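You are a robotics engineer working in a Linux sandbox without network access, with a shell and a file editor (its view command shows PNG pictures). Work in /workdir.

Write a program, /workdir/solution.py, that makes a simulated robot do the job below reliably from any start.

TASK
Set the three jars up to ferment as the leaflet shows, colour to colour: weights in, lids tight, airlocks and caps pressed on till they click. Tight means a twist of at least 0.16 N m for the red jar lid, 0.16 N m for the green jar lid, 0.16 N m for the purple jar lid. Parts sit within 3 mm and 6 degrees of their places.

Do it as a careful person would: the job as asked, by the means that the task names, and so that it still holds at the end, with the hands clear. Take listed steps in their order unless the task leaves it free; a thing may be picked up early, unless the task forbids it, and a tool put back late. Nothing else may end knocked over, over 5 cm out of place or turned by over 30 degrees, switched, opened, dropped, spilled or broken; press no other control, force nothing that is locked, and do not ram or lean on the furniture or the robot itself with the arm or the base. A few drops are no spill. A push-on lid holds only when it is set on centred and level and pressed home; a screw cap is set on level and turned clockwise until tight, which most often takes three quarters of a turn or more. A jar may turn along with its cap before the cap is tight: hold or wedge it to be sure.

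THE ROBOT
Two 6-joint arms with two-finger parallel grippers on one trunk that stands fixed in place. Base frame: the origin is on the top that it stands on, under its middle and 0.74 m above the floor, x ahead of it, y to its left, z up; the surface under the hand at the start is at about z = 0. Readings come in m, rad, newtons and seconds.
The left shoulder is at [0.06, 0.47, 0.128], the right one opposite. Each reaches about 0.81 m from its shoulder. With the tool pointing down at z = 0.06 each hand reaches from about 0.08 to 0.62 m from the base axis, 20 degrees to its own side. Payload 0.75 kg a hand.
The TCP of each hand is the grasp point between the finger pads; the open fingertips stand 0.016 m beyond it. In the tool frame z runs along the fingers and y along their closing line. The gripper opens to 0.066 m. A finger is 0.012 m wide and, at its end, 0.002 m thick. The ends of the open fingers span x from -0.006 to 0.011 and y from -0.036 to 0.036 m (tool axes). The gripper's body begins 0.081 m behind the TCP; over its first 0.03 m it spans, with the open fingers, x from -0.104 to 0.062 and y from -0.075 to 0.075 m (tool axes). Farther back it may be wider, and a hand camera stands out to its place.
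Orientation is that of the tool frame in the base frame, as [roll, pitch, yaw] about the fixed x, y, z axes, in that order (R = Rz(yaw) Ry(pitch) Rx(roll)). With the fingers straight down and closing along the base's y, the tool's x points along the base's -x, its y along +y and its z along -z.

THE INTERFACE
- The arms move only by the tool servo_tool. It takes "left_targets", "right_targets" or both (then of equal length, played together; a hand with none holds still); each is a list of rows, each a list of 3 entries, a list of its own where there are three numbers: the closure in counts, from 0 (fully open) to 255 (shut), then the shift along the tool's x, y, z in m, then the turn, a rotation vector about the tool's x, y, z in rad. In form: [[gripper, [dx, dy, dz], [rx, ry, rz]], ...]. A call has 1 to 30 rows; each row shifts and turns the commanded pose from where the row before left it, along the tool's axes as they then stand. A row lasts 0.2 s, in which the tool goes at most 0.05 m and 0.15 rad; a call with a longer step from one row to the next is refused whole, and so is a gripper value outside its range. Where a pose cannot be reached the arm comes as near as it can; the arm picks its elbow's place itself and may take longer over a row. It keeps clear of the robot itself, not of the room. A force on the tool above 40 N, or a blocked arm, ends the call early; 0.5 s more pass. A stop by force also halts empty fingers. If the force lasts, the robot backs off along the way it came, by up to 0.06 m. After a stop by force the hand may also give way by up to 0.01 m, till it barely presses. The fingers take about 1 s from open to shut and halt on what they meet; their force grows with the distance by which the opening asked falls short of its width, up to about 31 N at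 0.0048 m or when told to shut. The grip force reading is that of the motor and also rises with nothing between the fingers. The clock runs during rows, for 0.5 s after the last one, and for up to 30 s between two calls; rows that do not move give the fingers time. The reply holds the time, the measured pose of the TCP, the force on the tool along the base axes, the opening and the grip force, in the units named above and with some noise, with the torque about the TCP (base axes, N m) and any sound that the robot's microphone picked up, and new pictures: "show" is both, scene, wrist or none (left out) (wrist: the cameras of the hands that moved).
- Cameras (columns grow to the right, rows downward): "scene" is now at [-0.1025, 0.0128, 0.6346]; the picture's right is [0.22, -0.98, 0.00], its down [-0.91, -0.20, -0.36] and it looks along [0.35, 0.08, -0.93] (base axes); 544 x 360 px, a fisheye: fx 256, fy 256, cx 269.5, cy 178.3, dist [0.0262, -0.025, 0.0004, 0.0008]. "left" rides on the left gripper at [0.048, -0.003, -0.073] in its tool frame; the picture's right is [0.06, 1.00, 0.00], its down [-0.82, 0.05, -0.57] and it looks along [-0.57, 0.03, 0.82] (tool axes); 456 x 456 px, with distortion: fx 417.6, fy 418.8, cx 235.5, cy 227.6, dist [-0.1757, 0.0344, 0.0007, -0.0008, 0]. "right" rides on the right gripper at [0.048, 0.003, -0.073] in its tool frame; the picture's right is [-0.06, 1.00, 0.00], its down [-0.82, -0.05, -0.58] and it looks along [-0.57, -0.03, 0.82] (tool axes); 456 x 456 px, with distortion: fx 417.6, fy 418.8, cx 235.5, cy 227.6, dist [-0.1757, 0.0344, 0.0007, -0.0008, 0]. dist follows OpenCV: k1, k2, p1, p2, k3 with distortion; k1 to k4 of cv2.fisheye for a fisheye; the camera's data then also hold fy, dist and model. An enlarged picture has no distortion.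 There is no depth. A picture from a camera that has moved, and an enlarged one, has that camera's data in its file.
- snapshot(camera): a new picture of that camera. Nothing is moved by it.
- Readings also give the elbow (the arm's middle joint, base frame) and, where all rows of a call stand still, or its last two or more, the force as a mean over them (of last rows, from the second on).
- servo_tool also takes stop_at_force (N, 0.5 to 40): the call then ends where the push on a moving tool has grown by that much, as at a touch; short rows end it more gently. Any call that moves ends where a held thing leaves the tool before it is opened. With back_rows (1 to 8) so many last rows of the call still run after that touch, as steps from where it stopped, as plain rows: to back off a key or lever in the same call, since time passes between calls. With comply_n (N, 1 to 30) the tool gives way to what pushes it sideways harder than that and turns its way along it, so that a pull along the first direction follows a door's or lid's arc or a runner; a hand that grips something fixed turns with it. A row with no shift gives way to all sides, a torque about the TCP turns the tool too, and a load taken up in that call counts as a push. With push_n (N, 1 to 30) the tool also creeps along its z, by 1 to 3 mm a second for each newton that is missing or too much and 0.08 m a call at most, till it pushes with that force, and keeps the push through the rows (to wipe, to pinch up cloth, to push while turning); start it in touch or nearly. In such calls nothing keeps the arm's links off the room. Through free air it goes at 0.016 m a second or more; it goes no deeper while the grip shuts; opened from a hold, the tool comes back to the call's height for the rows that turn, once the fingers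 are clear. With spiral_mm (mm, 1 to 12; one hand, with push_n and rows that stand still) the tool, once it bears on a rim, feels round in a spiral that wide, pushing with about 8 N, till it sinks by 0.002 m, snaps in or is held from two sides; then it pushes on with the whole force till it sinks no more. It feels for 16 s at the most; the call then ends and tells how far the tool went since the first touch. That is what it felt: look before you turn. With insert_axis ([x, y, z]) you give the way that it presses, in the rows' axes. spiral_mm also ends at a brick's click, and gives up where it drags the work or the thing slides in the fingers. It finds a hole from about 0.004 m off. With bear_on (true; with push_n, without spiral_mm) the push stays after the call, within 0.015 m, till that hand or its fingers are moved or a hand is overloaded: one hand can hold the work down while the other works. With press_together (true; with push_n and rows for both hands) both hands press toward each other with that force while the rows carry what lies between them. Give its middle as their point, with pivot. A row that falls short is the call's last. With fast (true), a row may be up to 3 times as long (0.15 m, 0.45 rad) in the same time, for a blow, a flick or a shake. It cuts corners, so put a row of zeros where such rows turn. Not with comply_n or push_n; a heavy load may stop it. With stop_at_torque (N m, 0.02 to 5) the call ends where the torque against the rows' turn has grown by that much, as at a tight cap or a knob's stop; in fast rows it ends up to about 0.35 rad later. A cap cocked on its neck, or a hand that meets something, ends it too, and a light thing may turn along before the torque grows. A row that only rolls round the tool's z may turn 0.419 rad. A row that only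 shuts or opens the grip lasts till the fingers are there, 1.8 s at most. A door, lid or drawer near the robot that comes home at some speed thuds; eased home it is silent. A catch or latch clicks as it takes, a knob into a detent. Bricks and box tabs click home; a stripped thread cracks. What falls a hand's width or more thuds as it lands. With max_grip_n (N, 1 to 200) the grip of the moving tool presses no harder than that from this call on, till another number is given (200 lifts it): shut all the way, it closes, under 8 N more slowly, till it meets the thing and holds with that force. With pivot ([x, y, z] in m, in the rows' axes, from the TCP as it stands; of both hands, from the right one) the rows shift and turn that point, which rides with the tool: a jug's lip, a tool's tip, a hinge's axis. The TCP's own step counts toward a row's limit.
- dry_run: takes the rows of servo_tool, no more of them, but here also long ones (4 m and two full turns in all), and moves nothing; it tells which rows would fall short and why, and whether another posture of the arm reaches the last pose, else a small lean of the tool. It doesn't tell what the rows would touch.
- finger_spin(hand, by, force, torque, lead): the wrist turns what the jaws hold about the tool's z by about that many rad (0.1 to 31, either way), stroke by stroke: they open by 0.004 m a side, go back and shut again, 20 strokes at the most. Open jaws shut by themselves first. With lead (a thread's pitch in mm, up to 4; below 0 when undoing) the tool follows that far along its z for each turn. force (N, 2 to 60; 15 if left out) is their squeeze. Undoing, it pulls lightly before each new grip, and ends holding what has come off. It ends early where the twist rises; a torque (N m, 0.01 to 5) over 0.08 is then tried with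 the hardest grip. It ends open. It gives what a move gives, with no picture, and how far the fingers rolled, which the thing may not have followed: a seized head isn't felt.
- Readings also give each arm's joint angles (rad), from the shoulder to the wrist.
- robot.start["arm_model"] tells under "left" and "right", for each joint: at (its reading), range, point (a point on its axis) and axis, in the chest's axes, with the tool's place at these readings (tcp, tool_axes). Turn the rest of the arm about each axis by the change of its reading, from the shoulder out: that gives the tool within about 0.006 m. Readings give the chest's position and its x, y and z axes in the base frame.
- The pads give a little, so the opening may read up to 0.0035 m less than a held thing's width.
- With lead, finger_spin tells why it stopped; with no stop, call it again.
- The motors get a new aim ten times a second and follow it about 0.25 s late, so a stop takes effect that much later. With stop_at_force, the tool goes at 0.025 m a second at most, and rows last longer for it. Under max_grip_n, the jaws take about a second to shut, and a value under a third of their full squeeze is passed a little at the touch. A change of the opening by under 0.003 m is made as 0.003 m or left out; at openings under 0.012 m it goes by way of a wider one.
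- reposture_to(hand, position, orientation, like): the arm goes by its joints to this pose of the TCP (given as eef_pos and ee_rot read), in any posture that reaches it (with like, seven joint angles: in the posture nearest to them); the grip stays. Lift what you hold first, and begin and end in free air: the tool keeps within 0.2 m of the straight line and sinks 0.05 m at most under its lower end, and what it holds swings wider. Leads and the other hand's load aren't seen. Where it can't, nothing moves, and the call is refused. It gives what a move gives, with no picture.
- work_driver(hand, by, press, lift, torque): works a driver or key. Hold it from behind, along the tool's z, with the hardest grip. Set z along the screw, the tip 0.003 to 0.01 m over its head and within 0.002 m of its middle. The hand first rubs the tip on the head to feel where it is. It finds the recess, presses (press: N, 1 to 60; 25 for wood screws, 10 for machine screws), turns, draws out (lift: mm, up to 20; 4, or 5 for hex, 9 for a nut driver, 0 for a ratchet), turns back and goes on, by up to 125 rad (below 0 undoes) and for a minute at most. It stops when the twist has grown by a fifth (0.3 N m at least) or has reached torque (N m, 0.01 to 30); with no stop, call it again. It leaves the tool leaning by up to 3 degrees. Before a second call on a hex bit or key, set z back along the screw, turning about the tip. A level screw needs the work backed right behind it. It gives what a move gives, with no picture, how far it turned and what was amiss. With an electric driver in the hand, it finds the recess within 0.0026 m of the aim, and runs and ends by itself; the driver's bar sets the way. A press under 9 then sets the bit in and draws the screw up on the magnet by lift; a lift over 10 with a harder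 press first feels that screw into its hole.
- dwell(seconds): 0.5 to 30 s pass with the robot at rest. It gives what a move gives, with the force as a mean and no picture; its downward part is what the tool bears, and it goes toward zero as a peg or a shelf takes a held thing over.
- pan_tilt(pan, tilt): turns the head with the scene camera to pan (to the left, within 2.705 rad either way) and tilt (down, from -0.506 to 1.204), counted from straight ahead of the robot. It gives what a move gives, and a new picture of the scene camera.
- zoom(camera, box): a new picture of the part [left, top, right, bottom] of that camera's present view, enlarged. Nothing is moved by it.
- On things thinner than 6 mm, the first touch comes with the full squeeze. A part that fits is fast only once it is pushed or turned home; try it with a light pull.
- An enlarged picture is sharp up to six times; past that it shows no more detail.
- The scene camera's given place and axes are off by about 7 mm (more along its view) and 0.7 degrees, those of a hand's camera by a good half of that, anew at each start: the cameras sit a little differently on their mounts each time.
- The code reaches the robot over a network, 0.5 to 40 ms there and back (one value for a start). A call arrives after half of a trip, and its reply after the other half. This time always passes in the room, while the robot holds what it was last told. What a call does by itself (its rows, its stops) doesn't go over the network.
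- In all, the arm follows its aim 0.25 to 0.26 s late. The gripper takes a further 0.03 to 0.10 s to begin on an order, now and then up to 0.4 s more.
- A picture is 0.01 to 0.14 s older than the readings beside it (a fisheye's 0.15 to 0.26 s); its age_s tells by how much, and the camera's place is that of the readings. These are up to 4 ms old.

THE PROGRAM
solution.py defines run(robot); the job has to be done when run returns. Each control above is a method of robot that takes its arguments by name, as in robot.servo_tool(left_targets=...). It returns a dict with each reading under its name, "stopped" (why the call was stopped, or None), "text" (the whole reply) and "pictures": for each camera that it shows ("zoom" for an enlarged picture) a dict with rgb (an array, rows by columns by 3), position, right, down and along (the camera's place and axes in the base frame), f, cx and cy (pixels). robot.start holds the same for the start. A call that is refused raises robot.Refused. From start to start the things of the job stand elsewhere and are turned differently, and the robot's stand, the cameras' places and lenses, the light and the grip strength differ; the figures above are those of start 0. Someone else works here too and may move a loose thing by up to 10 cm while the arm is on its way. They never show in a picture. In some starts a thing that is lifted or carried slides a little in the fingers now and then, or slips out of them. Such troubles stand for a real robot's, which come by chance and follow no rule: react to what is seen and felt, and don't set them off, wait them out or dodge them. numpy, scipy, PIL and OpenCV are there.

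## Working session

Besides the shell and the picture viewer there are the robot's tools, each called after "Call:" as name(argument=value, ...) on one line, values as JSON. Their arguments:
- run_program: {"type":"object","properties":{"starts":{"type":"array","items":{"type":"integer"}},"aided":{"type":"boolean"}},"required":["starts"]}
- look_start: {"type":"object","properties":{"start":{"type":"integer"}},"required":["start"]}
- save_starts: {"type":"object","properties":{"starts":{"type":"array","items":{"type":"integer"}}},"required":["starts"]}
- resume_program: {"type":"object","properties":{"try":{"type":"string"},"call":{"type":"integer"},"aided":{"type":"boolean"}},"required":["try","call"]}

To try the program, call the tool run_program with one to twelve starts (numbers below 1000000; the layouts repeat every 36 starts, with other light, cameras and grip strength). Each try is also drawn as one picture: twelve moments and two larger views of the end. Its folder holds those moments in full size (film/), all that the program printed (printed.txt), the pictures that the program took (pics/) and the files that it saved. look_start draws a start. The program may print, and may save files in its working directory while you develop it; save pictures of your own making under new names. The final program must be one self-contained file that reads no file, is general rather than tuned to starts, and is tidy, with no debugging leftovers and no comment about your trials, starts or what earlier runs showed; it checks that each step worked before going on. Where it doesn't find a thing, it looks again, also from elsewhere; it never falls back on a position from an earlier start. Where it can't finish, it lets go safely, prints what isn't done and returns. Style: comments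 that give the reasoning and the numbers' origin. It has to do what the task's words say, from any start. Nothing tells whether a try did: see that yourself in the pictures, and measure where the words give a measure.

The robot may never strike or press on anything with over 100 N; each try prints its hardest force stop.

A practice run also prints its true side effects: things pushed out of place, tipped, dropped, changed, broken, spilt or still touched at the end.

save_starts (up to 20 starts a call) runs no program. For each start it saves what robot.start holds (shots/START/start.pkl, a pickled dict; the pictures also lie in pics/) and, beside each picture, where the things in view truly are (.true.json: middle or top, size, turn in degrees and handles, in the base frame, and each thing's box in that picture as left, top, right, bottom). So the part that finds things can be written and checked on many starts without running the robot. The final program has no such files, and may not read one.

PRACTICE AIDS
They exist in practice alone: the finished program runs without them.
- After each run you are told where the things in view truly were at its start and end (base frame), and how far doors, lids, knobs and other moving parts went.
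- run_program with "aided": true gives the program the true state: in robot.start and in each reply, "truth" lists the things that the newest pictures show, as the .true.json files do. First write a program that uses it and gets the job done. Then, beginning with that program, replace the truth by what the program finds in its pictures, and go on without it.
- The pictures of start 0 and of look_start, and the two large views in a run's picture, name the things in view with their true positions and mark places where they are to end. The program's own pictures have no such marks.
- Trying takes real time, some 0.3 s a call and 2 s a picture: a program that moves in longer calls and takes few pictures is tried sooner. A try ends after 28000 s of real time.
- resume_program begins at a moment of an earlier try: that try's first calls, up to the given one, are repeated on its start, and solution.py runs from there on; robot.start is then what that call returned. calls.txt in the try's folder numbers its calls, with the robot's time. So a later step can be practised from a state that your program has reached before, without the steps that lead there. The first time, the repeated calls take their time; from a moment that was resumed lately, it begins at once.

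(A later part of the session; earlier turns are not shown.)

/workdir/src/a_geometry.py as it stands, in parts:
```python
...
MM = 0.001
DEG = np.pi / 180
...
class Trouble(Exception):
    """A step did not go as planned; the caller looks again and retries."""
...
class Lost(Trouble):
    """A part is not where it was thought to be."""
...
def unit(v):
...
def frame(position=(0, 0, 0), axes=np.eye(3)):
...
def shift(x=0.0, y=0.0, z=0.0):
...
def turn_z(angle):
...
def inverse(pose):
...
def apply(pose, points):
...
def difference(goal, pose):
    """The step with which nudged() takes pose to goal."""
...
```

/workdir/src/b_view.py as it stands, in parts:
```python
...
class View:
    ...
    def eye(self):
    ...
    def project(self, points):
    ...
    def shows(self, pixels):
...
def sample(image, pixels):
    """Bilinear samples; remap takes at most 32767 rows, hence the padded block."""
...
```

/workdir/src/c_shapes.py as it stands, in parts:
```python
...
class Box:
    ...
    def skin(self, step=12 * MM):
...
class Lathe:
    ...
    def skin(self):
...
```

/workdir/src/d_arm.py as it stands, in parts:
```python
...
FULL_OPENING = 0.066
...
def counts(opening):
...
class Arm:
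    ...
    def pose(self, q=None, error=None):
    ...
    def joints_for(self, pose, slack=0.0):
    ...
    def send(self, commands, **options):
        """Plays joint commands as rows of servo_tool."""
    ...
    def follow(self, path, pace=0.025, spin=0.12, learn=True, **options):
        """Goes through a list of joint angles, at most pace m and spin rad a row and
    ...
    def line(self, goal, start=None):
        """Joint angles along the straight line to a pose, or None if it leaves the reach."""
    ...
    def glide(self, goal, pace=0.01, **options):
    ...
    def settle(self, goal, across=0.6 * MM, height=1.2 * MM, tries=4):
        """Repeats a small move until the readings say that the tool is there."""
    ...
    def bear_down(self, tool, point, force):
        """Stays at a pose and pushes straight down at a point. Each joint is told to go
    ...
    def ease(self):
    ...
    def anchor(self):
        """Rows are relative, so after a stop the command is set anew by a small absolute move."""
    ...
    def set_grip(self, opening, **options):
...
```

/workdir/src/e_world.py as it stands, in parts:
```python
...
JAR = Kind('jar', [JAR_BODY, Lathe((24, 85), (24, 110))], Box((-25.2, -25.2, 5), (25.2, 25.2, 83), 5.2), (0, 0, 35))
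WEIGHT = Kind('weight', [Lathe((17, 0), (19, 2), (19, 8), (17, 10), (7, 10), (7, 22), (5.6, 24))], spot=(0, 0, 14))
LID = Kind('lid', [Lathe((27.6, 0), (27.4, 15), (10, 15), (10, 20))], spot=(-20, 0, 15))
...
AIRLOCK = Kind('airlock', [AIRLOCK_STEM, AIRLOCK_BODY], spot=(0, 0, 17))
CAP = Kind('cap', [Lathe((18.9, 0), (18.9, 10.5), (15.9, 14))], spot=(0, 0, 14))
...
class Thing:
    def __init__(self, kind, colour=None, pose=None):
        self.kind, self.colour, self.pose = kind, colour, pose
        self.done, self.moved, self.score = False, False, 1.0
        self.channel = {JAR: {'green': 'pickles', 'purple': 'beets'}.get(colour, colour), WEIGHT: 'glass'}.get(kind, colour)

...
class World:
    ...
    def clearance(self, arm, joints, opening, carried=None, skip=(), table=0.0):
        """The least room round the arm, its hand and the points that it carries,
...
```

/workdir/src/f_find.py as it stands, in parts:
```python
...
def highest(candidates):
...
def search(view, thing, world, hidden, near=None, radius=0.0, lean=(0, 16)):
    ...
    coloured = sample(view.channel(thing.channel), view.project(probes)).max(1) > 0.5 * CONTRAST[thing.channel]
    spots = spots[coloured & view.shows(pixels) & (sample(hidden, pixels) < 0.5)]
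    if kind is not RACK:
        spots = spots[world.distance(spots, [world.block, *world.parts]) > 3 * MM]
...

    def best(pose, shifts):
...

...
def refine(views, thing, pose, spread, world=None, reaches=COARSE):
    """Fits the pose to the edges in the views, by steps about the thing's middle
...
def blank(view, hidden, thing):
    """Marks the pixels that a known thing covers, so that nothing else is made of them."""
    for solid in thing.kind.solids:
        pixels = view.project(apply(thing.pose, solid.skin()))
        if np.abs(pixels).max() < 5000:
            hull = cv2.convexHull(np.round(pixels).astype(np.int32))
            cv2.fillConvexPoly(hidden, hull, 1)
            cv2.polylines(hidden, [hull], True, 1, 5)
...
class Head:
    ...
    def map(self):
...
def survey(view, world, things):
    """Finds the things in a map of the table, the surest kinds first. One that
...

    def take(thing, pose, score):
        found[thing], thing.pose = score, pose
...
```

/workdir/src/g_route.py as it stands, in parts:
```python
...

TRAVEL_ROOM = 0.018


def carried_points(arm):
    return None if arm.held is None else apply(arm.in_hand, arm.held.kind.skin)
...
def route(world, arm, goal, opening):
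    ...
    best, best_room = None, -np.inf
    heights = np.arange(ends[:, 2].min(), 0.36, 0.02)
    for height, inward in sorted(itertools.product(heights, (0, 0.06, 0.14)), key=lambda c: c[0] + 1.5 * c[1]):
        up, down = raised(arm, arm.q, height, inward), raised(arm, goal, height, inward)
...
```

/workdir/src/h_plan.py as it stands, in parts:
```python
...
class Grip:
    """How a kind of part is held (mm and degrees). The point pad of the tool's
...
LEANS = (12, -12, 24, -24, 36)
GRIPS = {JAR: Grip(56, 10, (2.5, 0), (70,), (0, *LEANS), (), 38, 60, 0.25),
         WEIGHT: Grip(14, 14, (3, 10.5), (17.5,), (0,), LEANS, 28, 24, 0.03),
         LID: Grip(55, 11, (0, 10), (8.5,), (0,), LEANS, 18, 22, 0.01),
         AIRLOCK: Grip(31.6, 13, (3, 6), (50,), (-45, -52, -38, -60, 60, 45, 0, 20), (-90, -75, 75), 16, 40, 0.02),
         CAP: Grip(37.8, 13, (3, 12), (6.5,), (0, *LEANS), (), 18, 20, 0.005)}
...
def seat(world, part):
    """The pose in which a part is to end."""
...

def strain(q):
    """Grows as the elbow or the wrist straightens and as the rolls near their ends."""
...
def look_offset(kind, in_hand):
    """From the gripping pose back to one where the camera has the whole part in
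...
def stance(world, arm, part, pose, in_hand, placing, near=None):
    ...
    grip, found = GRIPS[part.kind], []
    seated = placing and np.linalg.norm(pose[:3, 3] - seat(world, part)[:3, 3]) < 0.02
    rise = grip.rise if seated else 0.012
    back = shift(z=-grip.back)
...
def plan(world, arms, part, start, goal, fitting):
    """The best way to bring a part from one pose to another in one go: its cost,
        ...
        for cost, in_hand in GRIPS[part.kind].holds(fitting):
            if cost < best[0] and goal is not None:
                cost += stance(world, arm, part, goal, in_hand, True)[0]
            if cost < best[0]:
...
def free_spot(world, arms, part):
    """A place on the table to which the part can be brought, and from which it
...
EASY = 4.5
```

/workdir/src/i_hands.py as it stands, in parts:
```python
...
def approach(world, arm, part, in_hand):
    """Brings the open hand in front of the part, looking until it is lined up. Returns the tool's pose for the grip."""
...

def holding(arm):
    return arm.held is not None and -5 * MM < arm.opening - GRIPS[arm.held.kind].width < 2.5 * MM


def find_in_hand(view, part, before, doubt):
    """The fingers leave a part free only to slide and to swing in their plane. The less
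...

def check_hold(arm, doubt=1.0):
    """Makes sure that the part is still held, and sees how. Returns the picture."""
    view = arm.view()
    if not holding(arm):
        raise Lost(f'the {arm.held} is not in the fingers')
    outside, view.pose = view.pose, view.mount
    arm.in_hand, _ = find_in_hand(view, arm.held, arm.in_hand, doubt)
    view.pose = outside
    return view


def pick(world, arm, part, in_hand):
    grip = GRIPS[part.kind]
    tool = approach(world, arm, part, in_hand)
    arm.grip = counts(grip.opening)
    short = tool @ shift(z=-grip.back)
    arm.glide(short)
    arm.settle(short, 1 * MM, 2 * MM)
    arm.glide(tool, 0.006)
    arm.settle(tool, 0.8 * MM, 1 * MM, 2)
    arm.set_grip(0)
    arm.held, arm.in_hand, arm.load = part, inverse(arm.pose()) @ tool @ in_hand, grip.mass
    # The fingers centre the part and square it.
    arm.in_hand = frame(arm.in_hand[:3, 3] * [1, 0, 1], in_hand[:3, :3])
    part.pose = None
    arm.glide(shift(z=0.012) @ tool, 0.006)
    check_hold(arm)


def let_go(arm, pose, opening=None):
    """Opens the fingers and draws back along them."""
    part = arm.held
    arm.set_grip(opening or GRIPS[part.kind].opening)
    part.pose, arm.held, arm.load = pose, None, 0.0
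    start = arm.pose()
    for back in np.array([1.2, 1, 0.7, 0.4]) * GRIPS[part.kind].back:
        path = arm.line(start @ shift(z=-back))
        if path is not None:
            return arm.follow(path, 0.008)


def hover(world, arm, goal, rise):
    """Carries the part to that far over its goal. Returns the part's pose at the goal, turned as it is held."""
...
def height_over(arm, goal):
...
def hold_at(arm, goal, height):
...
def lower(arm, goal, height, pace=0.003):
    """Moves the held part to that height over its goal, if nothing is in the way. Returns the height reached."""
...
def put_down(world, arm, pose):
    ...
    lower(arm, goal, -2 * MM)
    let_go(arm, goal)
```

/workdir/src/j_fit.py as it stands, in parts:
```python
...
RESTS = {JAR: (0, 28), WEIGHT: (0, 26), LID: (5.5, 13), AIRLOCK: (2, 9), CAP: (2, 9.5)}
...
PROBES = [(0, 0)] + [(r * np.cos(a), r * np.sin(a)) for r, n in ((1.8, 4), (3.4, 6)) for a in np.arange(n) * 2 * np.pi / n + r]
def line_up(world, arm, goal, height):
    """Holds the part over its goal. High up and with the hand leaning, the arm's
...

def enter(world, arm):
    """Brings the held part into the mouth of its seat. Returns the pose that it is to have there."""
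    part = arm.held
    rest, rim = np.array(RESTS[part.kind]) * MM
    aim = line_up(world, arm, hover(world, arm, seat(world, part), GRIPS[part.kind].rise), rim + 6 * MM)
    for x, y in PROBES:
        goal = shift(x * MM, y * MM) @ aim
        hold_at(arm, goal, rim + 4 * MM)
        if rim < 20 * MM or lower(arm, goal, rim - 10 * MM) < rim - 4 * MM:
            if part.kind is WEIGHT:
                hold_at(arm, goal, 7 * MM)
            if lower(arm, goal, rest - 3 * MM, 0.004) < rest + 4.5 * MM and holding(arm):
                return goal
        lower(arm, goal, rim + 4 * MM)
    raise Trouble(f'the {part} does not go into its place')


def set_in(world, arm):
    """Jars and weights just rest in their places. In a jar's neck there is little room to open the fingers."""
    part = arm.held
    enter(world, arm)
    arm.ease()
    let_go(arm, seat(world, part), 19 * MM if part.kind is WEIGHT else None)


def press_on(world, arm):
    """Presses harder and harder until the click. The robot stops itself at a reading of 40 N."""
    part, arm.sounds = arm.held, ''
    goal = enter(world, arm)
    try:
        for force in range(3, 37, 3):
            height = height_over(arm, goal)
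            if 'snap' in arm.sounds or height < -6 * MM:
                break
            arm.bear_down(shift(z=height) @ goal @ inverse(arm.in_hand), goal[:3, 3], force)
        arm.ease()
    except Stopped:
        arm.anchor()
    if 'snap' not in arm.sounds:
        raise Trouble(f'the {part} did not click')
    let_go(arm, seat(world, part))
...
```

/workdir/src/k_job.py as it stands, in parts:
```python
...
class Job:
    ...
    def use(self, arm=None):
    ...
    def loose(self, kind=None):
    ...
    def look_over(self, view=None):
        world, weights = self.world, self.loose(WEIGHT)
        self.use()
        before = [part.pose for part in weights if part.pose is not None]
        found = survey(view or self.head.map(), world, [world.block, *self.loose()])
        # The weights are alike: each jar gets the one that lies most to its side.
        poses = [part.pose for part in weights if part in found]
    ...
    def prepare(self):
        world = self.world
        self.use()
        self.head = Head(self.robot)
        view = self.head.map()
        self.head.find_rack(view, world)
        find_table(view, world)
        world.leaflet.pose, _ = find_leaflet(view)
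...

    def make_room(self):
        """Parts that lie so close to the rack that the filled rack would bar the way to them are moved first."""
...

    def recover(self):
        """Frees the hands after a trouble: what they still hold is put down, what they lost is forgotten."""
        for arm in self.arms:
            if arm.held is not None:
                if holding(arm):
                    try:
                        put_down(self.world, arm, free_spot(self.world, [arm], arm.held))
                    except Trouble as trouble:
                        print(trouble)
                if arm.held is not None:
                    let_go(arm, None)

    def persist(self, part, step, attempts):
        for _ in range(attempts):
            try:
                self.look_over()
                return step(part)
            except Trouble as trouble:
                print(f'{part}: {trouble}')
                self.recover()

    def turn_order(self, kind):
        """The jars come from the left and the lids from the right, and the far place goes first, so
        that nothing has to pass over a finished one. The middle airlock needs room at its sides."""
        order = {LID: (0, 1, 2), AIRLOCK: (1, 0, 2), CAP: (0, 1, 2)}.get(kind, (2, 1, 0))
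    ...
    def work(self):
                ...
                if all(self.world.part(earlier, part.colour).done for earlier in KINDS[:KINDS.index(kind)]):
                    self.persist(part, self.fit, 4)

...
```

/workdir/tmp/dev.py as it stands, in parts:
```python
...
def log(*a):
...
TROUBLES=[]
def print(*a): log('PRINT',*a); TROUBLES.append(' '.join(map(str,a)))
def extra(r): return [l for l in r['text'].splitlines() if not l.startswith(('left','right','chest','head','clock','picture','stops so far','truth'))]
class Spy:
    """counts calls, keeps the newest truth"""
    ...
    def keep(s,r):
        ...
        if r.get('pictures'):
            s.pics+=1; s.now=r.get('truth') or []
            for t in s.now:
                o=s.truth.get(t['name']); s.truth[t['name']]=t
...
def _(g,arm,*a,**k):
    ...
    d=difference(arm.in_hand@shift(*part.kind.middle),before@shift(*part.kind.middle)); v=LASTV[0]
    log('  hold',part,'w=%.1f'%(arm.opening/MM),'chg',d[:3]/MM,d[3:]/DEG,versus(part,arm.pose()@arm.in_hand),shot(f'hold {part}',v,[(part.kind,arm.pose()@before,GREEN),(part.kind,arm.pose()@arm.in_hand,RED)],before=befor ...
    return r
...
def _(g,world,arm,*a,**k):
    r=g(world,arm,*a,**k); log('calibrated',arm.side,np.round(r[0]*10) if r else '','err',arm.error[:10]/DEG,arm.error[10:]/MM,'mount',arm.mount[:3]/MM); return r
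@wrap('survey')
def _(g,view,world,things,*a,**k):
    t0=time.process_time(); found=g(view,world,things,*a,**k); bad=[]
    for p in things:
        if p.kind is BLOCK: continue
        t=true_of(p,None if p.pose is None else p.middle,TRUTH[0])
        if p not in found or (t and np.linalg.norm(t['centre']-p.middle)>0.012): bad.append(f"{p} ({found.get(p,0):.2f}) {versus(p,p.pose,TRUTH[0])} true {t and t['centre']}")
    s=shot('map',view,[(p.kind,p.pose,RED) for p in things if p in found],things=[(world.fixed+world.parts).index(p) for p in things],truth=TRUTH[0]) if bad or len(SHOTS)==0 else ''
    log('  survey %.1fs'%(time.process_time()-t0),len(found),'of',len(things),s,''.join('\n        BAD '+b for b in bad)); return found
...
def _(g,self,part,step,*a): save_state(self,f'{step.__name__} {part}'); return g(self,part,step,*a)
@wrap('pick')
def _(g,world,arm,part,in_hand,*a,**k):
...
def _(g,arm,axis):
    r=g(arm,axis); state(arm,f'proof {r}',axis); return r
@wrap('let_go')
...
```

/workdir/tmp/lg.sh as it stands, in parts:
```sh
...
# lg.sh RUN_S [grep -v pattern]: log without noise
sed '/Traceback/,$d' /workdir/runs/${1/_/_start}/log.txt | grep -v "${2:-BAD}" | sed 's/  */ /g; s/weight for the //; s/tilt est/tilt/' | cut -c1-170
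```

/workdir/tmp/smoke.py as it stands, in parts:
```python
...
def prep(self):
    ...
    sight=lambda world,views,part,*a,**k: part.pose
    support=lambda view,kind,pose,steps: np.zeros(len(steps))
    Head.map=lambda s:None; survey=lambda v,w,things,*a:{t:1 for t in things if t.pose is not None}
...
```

```bash
cd /workdir && cp -r src old/src_ctx5 && python - <<'EOF'
import re
def sub(fn,a,b,n=1):
    s=open(fn).read(); assert s.count(a)>=1,(fn,a); open(fn,'w').write(s.replace(a,b) if n==0 else s.replace(a,b,n))
# things remember where they were taken from and which holds failed
sub('src/e_world.py',"self.done, self.moved, self.score = False, False, 1.0","self.done, self.moved, self.score = False, False, 1.0\n        self.home, self.tried = None, []")
# the leaflet's print is no part
sub('src/f_find.py',"""    spots = spots[coloured & view.shows(pixels) & (sample(hidden, pixels) < 0.5)]
""","""    covered = hidden.copy()
    if world.leaflet.pose is not None:
        blank(view, covered, world.leaflet)
    spots = spots[coloured & view.shows(pixels) & (sample(covered, pixels) < 0.5)]
""")
sub('src/f_find.py',"""        pixels = view.project(apply(thing.pose, solid.skin()))
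        if np.abs(pixels).max() < 5000:
            hull = cv2.convexHull(np.round(pixels).astype(np.int32))
""","""        points = apply(thing.pose, solid.skin())
        pixels = view.project(points[unit(points - view.eye) @ view.pose[:3, 2] > 0.3])
        if len(pixels):
            hull = cv2.convexHull(np.round(pixels).astype(np.int32))
""")
# an empty hand travels above everything loose
sub('src/g_route.py',"""    heights = np.arange(ends[:, 2].min(), 0.36, 0.02)
""","""    lowest = ends[:, 2].min()
    if carried is None and np.linalg.norm(ends[1] - ends[0]) > 0.08:
        lowest = max(lowest, OVER_JARS)
    heights = np.arange(lowest, max(lowest + 0.01, 0.36), 0.02)
""")
sub('src/g_route.py',"TRAVEL_ROOM = 0.018\n","TRAVEL_ROOM = 0.018\n# An empty hand crosses the table at least this high, in case a jar has been moved into its way.\nOVER_JARS = 0.145\n")
sub('src/h_plan.py',"JAR: Grip(56, 10, (2.5, 0), (70,), (0, *LEANS), (), 38, 60, 0.25)","JAR: Grip(56, 10, (2.5, 0), (70,), (0, -12, 12, -24, 24), (), 38, 60, 0.25)")
sub('src/h_plan.py',"""def strain(q):""","""def on_seat(world, part, pose):
    return pose is not None and np.linalg.norm((pose - seat(world, part))[:3, 3]) < 0.01


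def strain(q):""")
sub('src/h_plan.py',"""    seated = placing and np.linalg.norm(pose[:3, 3] - seat(world, part)[:3, 3]) < 0.02
""","""    seated = on_seat(world, part, pose)
""")
sub('src/h_plan.py',"""    the arm and the hold. Without a goal, just the best way to pick it up.\"\"\"""","""    the arm and the hold. Without a goal, just the best way to pick it up. What
    has failed before costs more.\"\"\"""")
sub('src/h_plan.py',"""            if cost < best[0] and goal is not None:
""","""            cost += sum(0.3 + 0.7 * np.allclose(hold, in_hand) for side, hold in part.tried if side == arm.side)
            if cost < best[0] and goal is not None:
""")
EOF
python - <<'EOF'
s=open('/workdir/src/i_hands.py').read()
a=s.index('def holding(arm):'); b=s.index('def find_in_hand')
s=s[:a]+'''def holding(arm):
    return arm.held is not None and -5 * MM < arm.opening - GRIPS[arm.held.kind].width < 5 * MM


'''+s[b:]
a=s.index('def check_hold'); b=s.index('def hover')
s=s[:a]+'''def check_hold(arm, doubt=1.0):
    """Makes sure that the part is still held, and sees how. Returns the picture."""
    view = arm.view()
    if not holding(arm):
        raise Lost(f'the {arm.held} is not in the fingers')
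    outside, view.pose = view.pose, view.mount
    fits = [find_in_hand(view, arm.held, arm.in_hand, doubt)]
    if fits[0][1] < 0.6:
        fits += [find_in_hand(view, arm.held, shift(x, 0, z) @ arm.in_hand, 2 * doubt)
                 for x, z in ((0, 0), (0.012, 0), (-0.012, 0), (0, 0.012))]
        fits[1:] = [(pose, score - 0.06) for pose, score in fits[1:]]
    (arm.in_hand, arm.held.score), view.pose = highest(fits), outside
    return view


def grasp(world, arm, part, in_hand):
    """Closes the fingers on the part where it lies. Returns the tool's pose."""
    grip = GRIPS[part.kind]
    tool = approach(world, arm, part, in_hand)
    part.tried.append((arm.side, in_hand))
    arm.grip = counts(grip.opening)
    short = tool @ shift(z=-grip.back)
    arm.glide(short)
    arm.settle(short, 1 * MM, 2 * MM)
    arm.glide(tool, 0.006)
    arm.settle(tool, 0.8 * MM, 1 * MM, 2)
    reached = inverse(arm.pose()) @ tool @ in_hand
    arm.set_grip(0)
    # The fingers centre the part and square it.
    arm.held, arm.in_hand = part, frame(reached[:3, 3] * [1, 0, 1], in_hand[:3, :3])
    part.home, part.pose = part.pose, None
    if not holding(arm):
        raise Lost(f'the fingers missed the {part}')
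    return tool


def pick(world, arm, part, in_hand):
    tool = grasp(world, arm, part, in_hand)
    arm.load = GRIPS[part.kind].mass
    arm.glide(shift(z=0.012) @ tool, 0.006)
    check_hold(arm)


def withdraw(arm, distance):
    """Draws back along the fingers, as far as the arm can."""
    start = arm.pose()
    for back in np.array([1, 0.8, 0.6, 0.3]) * distance:
        path = arm.line(start @ shift(z=-back))
        if path is not None:
            return arm.follow(path, 0.008)


def let_go(arm, pose, opening=None):
    part = arm.held
    arm.set_grip(opening or GRIPS[part.kind].opening)
    part.pose, arm.held, arm.load = pose, None, 0.0
    withdraw(arm, 1.2 * GRIPS[part.kind].back)


'''+s[b:]
s=s.replace('''    let_go(arm, goal)
''','''    arm.held.tried = []
    let_go(arm, goal)
''')
open('/workdir/src/i_hands.py','w').write(s)

s=open('/workdir/src/j_fit.py').read()
a=s.index('def enter(')
s=s[:a]+'''def enter(world, arm):
    """Brings the held part into the mouth of its seat. Returns the pose that it is to have there."""
    part = arm.held
    rest, rim = np.array(RESTS[part.kind]) * MM
    aim = line_up(world, arm, hover(world, arm, seat(world, part), GRIPS[part.kind].rise), rim + 6 * MM)
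    for x, y in PROBES:
        goal = shift(x * MM, y * MM) @ aim
        hold_at(arm, goal, rim + 4 * MM)
        # In steps, so that the push stays light if it lands on the rim.
        for height in np.linspace(rim, rest - 3 * MM, int((rim - rest) / (8 * MM)) + 2)[1:]:
            if part.kind is WEIGHT and height < 0:
                hold_at(arm, goal, 7 * MM)
            reached = lower(arm, goal, height)
            if not holding(arm):
                raise Lost(f'the {part} slipped out over its place')
            if reached > height + 4.5 * MM:
                break
        if reached < rest + min((rim - rest) * 0.6, 8 * MM):
            return goal
        lower(arm, goal, rim + 4 * MM)
        check_hold(arm, 0.5)
    raise Trouble(f'the {part} does not go into its place')


def set_in(arm, goal):
    """Jars and weights just rest in their places."""
    arm.ease()


def press_on(arm, goal):
    """Presses harder and harder until the click. The robot stops itself at a reading of 40 N."""
    try:
        for force in range(3, 37, 3):
            height = height_over(arm, goal)
            if 'snap' in arm.sounds or height < -8 * MM:
                break
            arm.bear_down(shift(z=height) @ goal @ inverse(arm.in_hand), goal[:3, 3], force)
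        arm.ease()
    except Stopped:
        arm.anchor()
    if 'snap' not in arm.sounds:
        raise Trouble(f'the {arm.held} did not click')


# A lid goes down its thread by this much a radian, and by this much in all.
THREAD_LEAD, THREAD_DEPTH = 3.8 * MM / (2 * np.pi), 6.5 * MM
# The reading at which a lid is tight: the 0.16 N m asked for, and as much again for the wrist's friction.
TIGHT = 0.32


def heading(arm, axis):
    """How far the held lid is turned about its axis."""
    turned = inverse(axis) @ arm.pose() @ arm.in_hand
    return np.arctan2(turned[1, 0], turned[0, 0])


def stroke(arm, axis, way, drop):
    """Joint angles for turning the hand about a lid's axis (way 1: clockwise) as far as
    the arm easily goes. It starts drop over the axis' origin and follows the thread down to that."""
    path, start = [arm.q], heading(arm, axis)
    for angle in way * np.arange(6, 360, 6) * DEG:
        height = max(drop - THREAD_LEAD * max(angle, 0), 0)
        q = arm.joints_for(axis @ turn_z(start - angle) @ shift(z=height) @ inverse(arm.in_hand))
        if q is None or np.abs(q - path[-1]).max() > 0.3 or strain(q) > max(strain(path[0]) + 0.4, 1.2):
            break
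        path.append(q)
    return path[1:]


def proves_tight(arm, axis):
    """Leans on the lid in small steps. One that is not tight just follows."""
    tool = inverse(axis) @ arm.pose(arm.command)
    for angle in np.arange(1, 13) * 0.014:
        q = arm.joints_for(axis @ turn_z(-angle) @ tool, 0.08)
        if q is None:
            break
        arm.send([q, q, q])
        if arm.reply[arm.side + '_wrist_torque'][2] > TIGHT:
            arm.ease()
            return True
    return False


def screw_on(arm, goal):
    """Turns the lid stroke by stroke, with a new grip in between, until it is tight."""
    lid, tight = arm.held, False
    drop = max(THREAD_DEPTH - THREAD_LEAD * lid.turned, 0)
    # The hand errs on the low side, where the lid's skirt gives it room.
    axis = goal @ shift(z=height_over(arm, goal) - drop - 1.5 * MM)
    limit = lid.turned + 7 * np.pi
    while not tight:
        drop = max(THREAD_DEPTH - THREAD_LEAD * lid.turned, 0)
        before, path = heading(arm, axis), stroke(arm, axis, 1, drop)
        if lid.turned > limit:
            lid.turned = 0.0
            raise Trouble(f'the {lid} does not catch its thread')
        if len(path) < 3:
            arm.set_grip(FULL_OPENING)
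            path = stroke(arm, axis, -1, drop)
            if len(path) > 3:
                arm.follow(path, learn=False)
            arm.set_grip(0)
            if len(path) <= 3 or not holding(arm):
                raise Trouble(f'the {lid} cannot be gripped anew')
            continue
        try:
            arm.follow(path, 0.01, 0.06, learn=False, stop_at_torque=0.2)
        except Stopped:
            arm.anchor()
            tight = proves_tight(arm, axis)
        finally:
            lid.turned += (0.1 + before - heading(arm, axis)) % (2 * np.pi) - 0.1
    if lid.turned < np.pi:
        raise Trouble(f'the {lid} sits askew on its thread')


FITTINGS = {JAR: set_in, WEIGHT: set_in, LID: screw_on, AIRLOCK: press_on, CAP: press_on}


def confirm(world, arm, part, tool, in_hand):
    """Looks at a part that the hand has just left in its seat. Returns where it
    is seen and how much of its outline shows there."""
    path = arm.line(tool @ look_offset(part.kind, in_hand))
    if path is not None and world.clearance(arm, path, arm.opening, skip=[part]).min() > 5 * MM:
        arm.follow(path, 0.015)
    arm.set_grip(FULL_OPENING if path is not None else arm.opening)
    view, spread = arm.view(), np.array([3 * MM, 3 * MM, 2 * MM, 2 * DEG, 2 * DEG, 1 * DEG])
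    starts = [shift(x * MM, y * MM) @ part.pose for x, y in ((0, 0), (3, 0), (-3, 0), (0, 3), (0, -3))]
    return highest(refine([view], part, start, spread, world) for start in starts)
'''
open('/workdir/src/j_fit.py','w').write(s)
s=open('/workdir/src/e_world.py').read()
s=s.replace("self.home, self.tried = None, []","self.home, self.tried, self.turned = None, [], 0.0")
open('/workdir/src/e_world.py','w').write(s)

s=open('/workdir/src/k_job.py').read()
a=s.index('    def take('); b=s.index('    def make_room')
s=s[:a]+'''    def choose(self, part, goal, fitting):
        _, arm, in_hand = plan(self.world, self.arms, part, part.pose, goal, fitting)
        if arm is None:
            raise Trouble(f'there is no way to take the {part}')
        self.use(arm)
        return arm, in_hand

    def move_aside(self, part):
        spot = free_spot(self.world, self.arms, part)
        arm, in_hand = self.choose(part, spot, False)
        pick(self.world, arm, part, in_hand)
        put_down(self.world, arm, spot)
        part.moved = True

    def fit(self, part):
        world, goal = self.world, seat(self.world, part)
        if part.pose is None:
            raise Lost(f'the {part} is nowhere to be seen')
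        if on_seat(world, part, part.pose):
            arm, in_hand = self.choose(part, None, True)
            arm.sounds = ''
            grasp(world, arm, part, in_hand)
            goal = frame(goal[:3, 3], (arm.pose() @ arm.in_hand)[:3, :3])
        else:
            cost = plan(world, self.arms, part, part.pose, goal, True)[0]
            if cost > EASY and (cost == np.inf or not part.moved):
                self.move_aside(part)
            arm, in_hand = self.choose(part, goal, True)
            pick(world, arm, part, in_hand)
            arm.sounds = ''
            goal = enter(world, arm)
        FITTINGS[part.kind](arm, goal)
        tool, in_hand = arm.pose(), arm.in_hand
        # In a jar's neck there is little room to open the fingers.
        let_go(arm, seat(world, part), 19 * MM if part.kind is WEIGHT else None)
        confirm(world, arm, part, tool, in_hand)
        part.done = True

'''+s[b:]
a=s.index('    def recover('); b=s.index('    def persist')
s=s[:a]+'''    def recover(self):
        """Frees the hands after a trouble. A lid that is on its thread stays there; anything
        else that is still held goes back to where it came from; what was lost is forgotten."""
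        for arm in self.arms:
            part = arm.held
            if not arm.anchored:
                arm.anchor()
            if part is None:
                if arm.pose()[2, 3] < OVER_JARS + 0.06:
                    withdraw(arm, 0.04)
            elif part.turned:
                let_go(arm, seat(self.world, part))
            else:
                try:
                    if holding(arm):
                        tried = part.tried
                        put_down(self.world, arm, part.home)
                        part.tried = tried
                except Trouble as trouble:
                    print(trouble)
                if arm.held is not None:
                    let_go(arm, None)

'''+s[b:]
s=s.replace("self.persist(part, self.fit, 4)","self.persist(part, self.fit, 5)")
s=s.replace("found = survey(view or self.head.map(), world, [world.block, *self.loose()])","""about = [part for part in self.loose() if not on_seat(world, part, part.pose)]
        found = survey(view or self.head.map(), world, [world.block, *about])""")
open('/workdir/src/k_job.py','w').write(s)
EOF
grep -n "score" src/*.py | grep -v "^src/f_find" | head -20
```

```text
src/e_world.py:59:        self.done, self.moved, self.score = False, False, 1.0
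src/g_route.py:137:    score = ((sample(wood, inner) - sample(wood, outer)) * view.shows(outer)).sum(1)
src/g_route.py:138:    step = np.r_[0, 0, 0, turns.as_rotvec()[score.argmax()]]
src/i_hands.py:29:        pose, score = highest((pose, min(fitness(views, part, pose), 0.25 + share)) for pose, share in fits)
src/i_hands.py:30:        if score > 0.55:
src/i_hands.py:76:    scores = support(view, part.kind, before, steps, 2.5) - 0.004 / doubt * np.linalg.norm(steps * scale, axis=1)
src/i_hands.py:79:        best = steps[scores.argmax()]
src/i_hands.py:81:        scores[np.linalg.norm((steps - best) * scale, axis=1) < 2] = -1
src/i_hands.py:98:        fits[1:] = [(pose, score - 0.06) for pose, score in fits[1:]]
src/i_hands.py:99:    (arm.in_hand, arm.held.score), view.pose = highest(fits), outside
```

```bash
cd /workdir && python - <<'EOF'
def sub(fn,a,b,n=1):
    s=open(fn).read(); assert s.count(a)>=1,(fn,a); open(fn,'w').write(s.replace(a,b) if n==0 else s.replace(a,b,n))
sub('src/i_hands.py',"(arm.in_hand, arm.held.score), view.pose = highest(fits), outside","(arm.in_hand, view.score), view.pose = highest(fits), outside")
sub('src/j_fit.py',"""    if path is not None and world.clearance(arm, path, arm.opening, skip=[part]).min() > 5 * MM:
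        arm.follow(path, 0.015)
    arm.set_grip(FULL_OPENING if path is not None else arm.opening)
""","""    if path is not None and world.clearance(arm, path, FULL_OPENING, skip=[part]).min() > 3 * MM:
        arm.grip = 0
        arm.follow(path, 0.01)
""")
sub('src/k_job.py',"""        world, weights = self.world, self.loose(WEIGHT)
        self.use()
        before = [part.pose for part in weights if part.pose is not None]
        about = [part for part in self.loose() if not on_seat(world, part, part.pose)]
""","""        world = self.world
        self.use()
        about = [part for part in self.loose() if not on_seat(world, part, part.pose)]
        weights = [part for part in about if part.kind is WEIGHT]
        before = [part.pose for part in weights if part.pose is not None]
""")
d='tmp/dev.py'
sub(d,"""            s.pics+=1; s.now=r.get('truth') or []
""","""            s.pics+=1; s.now=[t|{'true':t['centre'],'centre':list(apply(true_frame(),t['centre']))} for t in r.get('truth') or []]
""")
sub(d,"class Spy:","""def true_frame():
    rack=JOB[0] and JOB[0].world.rack.pose
    if rack is None: return np.eye(4)
    x,y=rack[:2,3]; return rack@inverse(shift(0.3 if x<0.32 else 0.35,round(y/0.05)*0.05))
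def tstr(p): return ('W' if p.kind is WEIGHT else p.kind.name)+'-'+p.colour[0]
class Spy:""")
sub(d,"'chg',d[:3]/MM,d[3:]/DEG,versus","'sc %.2f'%v.score,'chg',d[:3]/MM,d[3:]/DEG,versus")
sub(d,"""    r=g(world,arm,*a,**k); log('calibrated'""","""    r=g(world,arm,*a,**k); pickle.dump([pack(v) for v in r[1]],open(f'cal_{arm.side}.pkl','wb')); log('calibrated'""")
sub(d,"""    t0=time.process_time(); found=g(view,world,things,*a,**k); bad=[]
""","""    t0=time.process_time(); before=world_state(world); found=g(view,world,things,*a,**k); bad=[]
    for t in TRUTH[0]: t['centre']=list(apply(true_frame(),t['true']))
""")
sub(d,"truth=TRUTH[0]) if bad","truth=TRUTH[0],before=before) if bad")
sub(d,"true {t and t['centre']}","true {t and np.array(t['centre'])/MM}")
sub(d,"""@wrap('pick')""","""@wrap('confirm')
def _(g,world,arm,part,*a,**k):
    r=g(world,arm,part,*a,**k); d=difference(r[0]@shift(*part.kind.middle),part.pose@shift(*part.kind.middle))
    log('  confirm',part,'share %.2f'%r[1],d[:3]/MM,d[3:5]/DEG,versus(part,r[0]),'turned %.0f'%(part.turned/DEG),shot(f'confirm {part}',LASTV[0],[(part.kind,r[0],RED)],part=world.parts.index(part))); return r
@wrap('grasp')""")
sub(d,"""    r=g(arm,axis); state(arm,f'proof {r}',axis); return r""","""    r=g(arm,axis); state(arm,f'proof {r} turned {arm.held.turned/DEG:.0f}',axis); return r
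@wrap('stroke')
def _(g,arm,axis,way,drop):
    r=g(arm,axis,way,drop)
    if len(r)>2: state(arm,f'stroke {way*6*len(r)} drop {drop/MM:.1f}',axis)
    return r""")
sub(d,"""if TROUBLES else""" if False else "def print(*a): log('PRINT',*a); TROUBLES.append(' '.join(map(str,a)))","def print(*a): log('PRINT',*a); TROUBLES.append(' '.join(map(str,a)))")
sub('tmp/smoke.py',"support=lambda view,kind,pose,steps: np.zeros(len(steps))","support=lambda view,kind,pose,steps,gap: np.zeros(len(steps))+0.7")
sub('tmp/lg.sh','${2:-BAD}','${2:-ZZZ}')
sub('tmp/lg.sh','s/weight for the //','s/weight for the \\([a-z]*\\) jar/\\1 W/g')
EOF
./build.sh tmp/dev.py && time python tmp/smoke.py 14
```

```text
calls 402 pics 403 cpu 53 MB 259 troubles 0 | All three jars are set up. | rJ[-179  -39  -10] gJ[205 386 -10] pJ[-34 361 -10] rW[  8 257 -84] gW[-135 -126  -84] pW[105   3 -84] rL[ -17 -389  -97] gL[-340 -498  -97] pL[   3 -577  -97] rA[ 101 -534 -134] gA[-108 -567 -134] pA[ 181 -561 -134] rC[  79  -19 -181] gC[-260 -596 -181] pC[ -82 -502 -181]
/tmp/tmp2akj_vbz/log.txt
real	0m51.684s
user	0m53.221s
sys	0m0.264s
```

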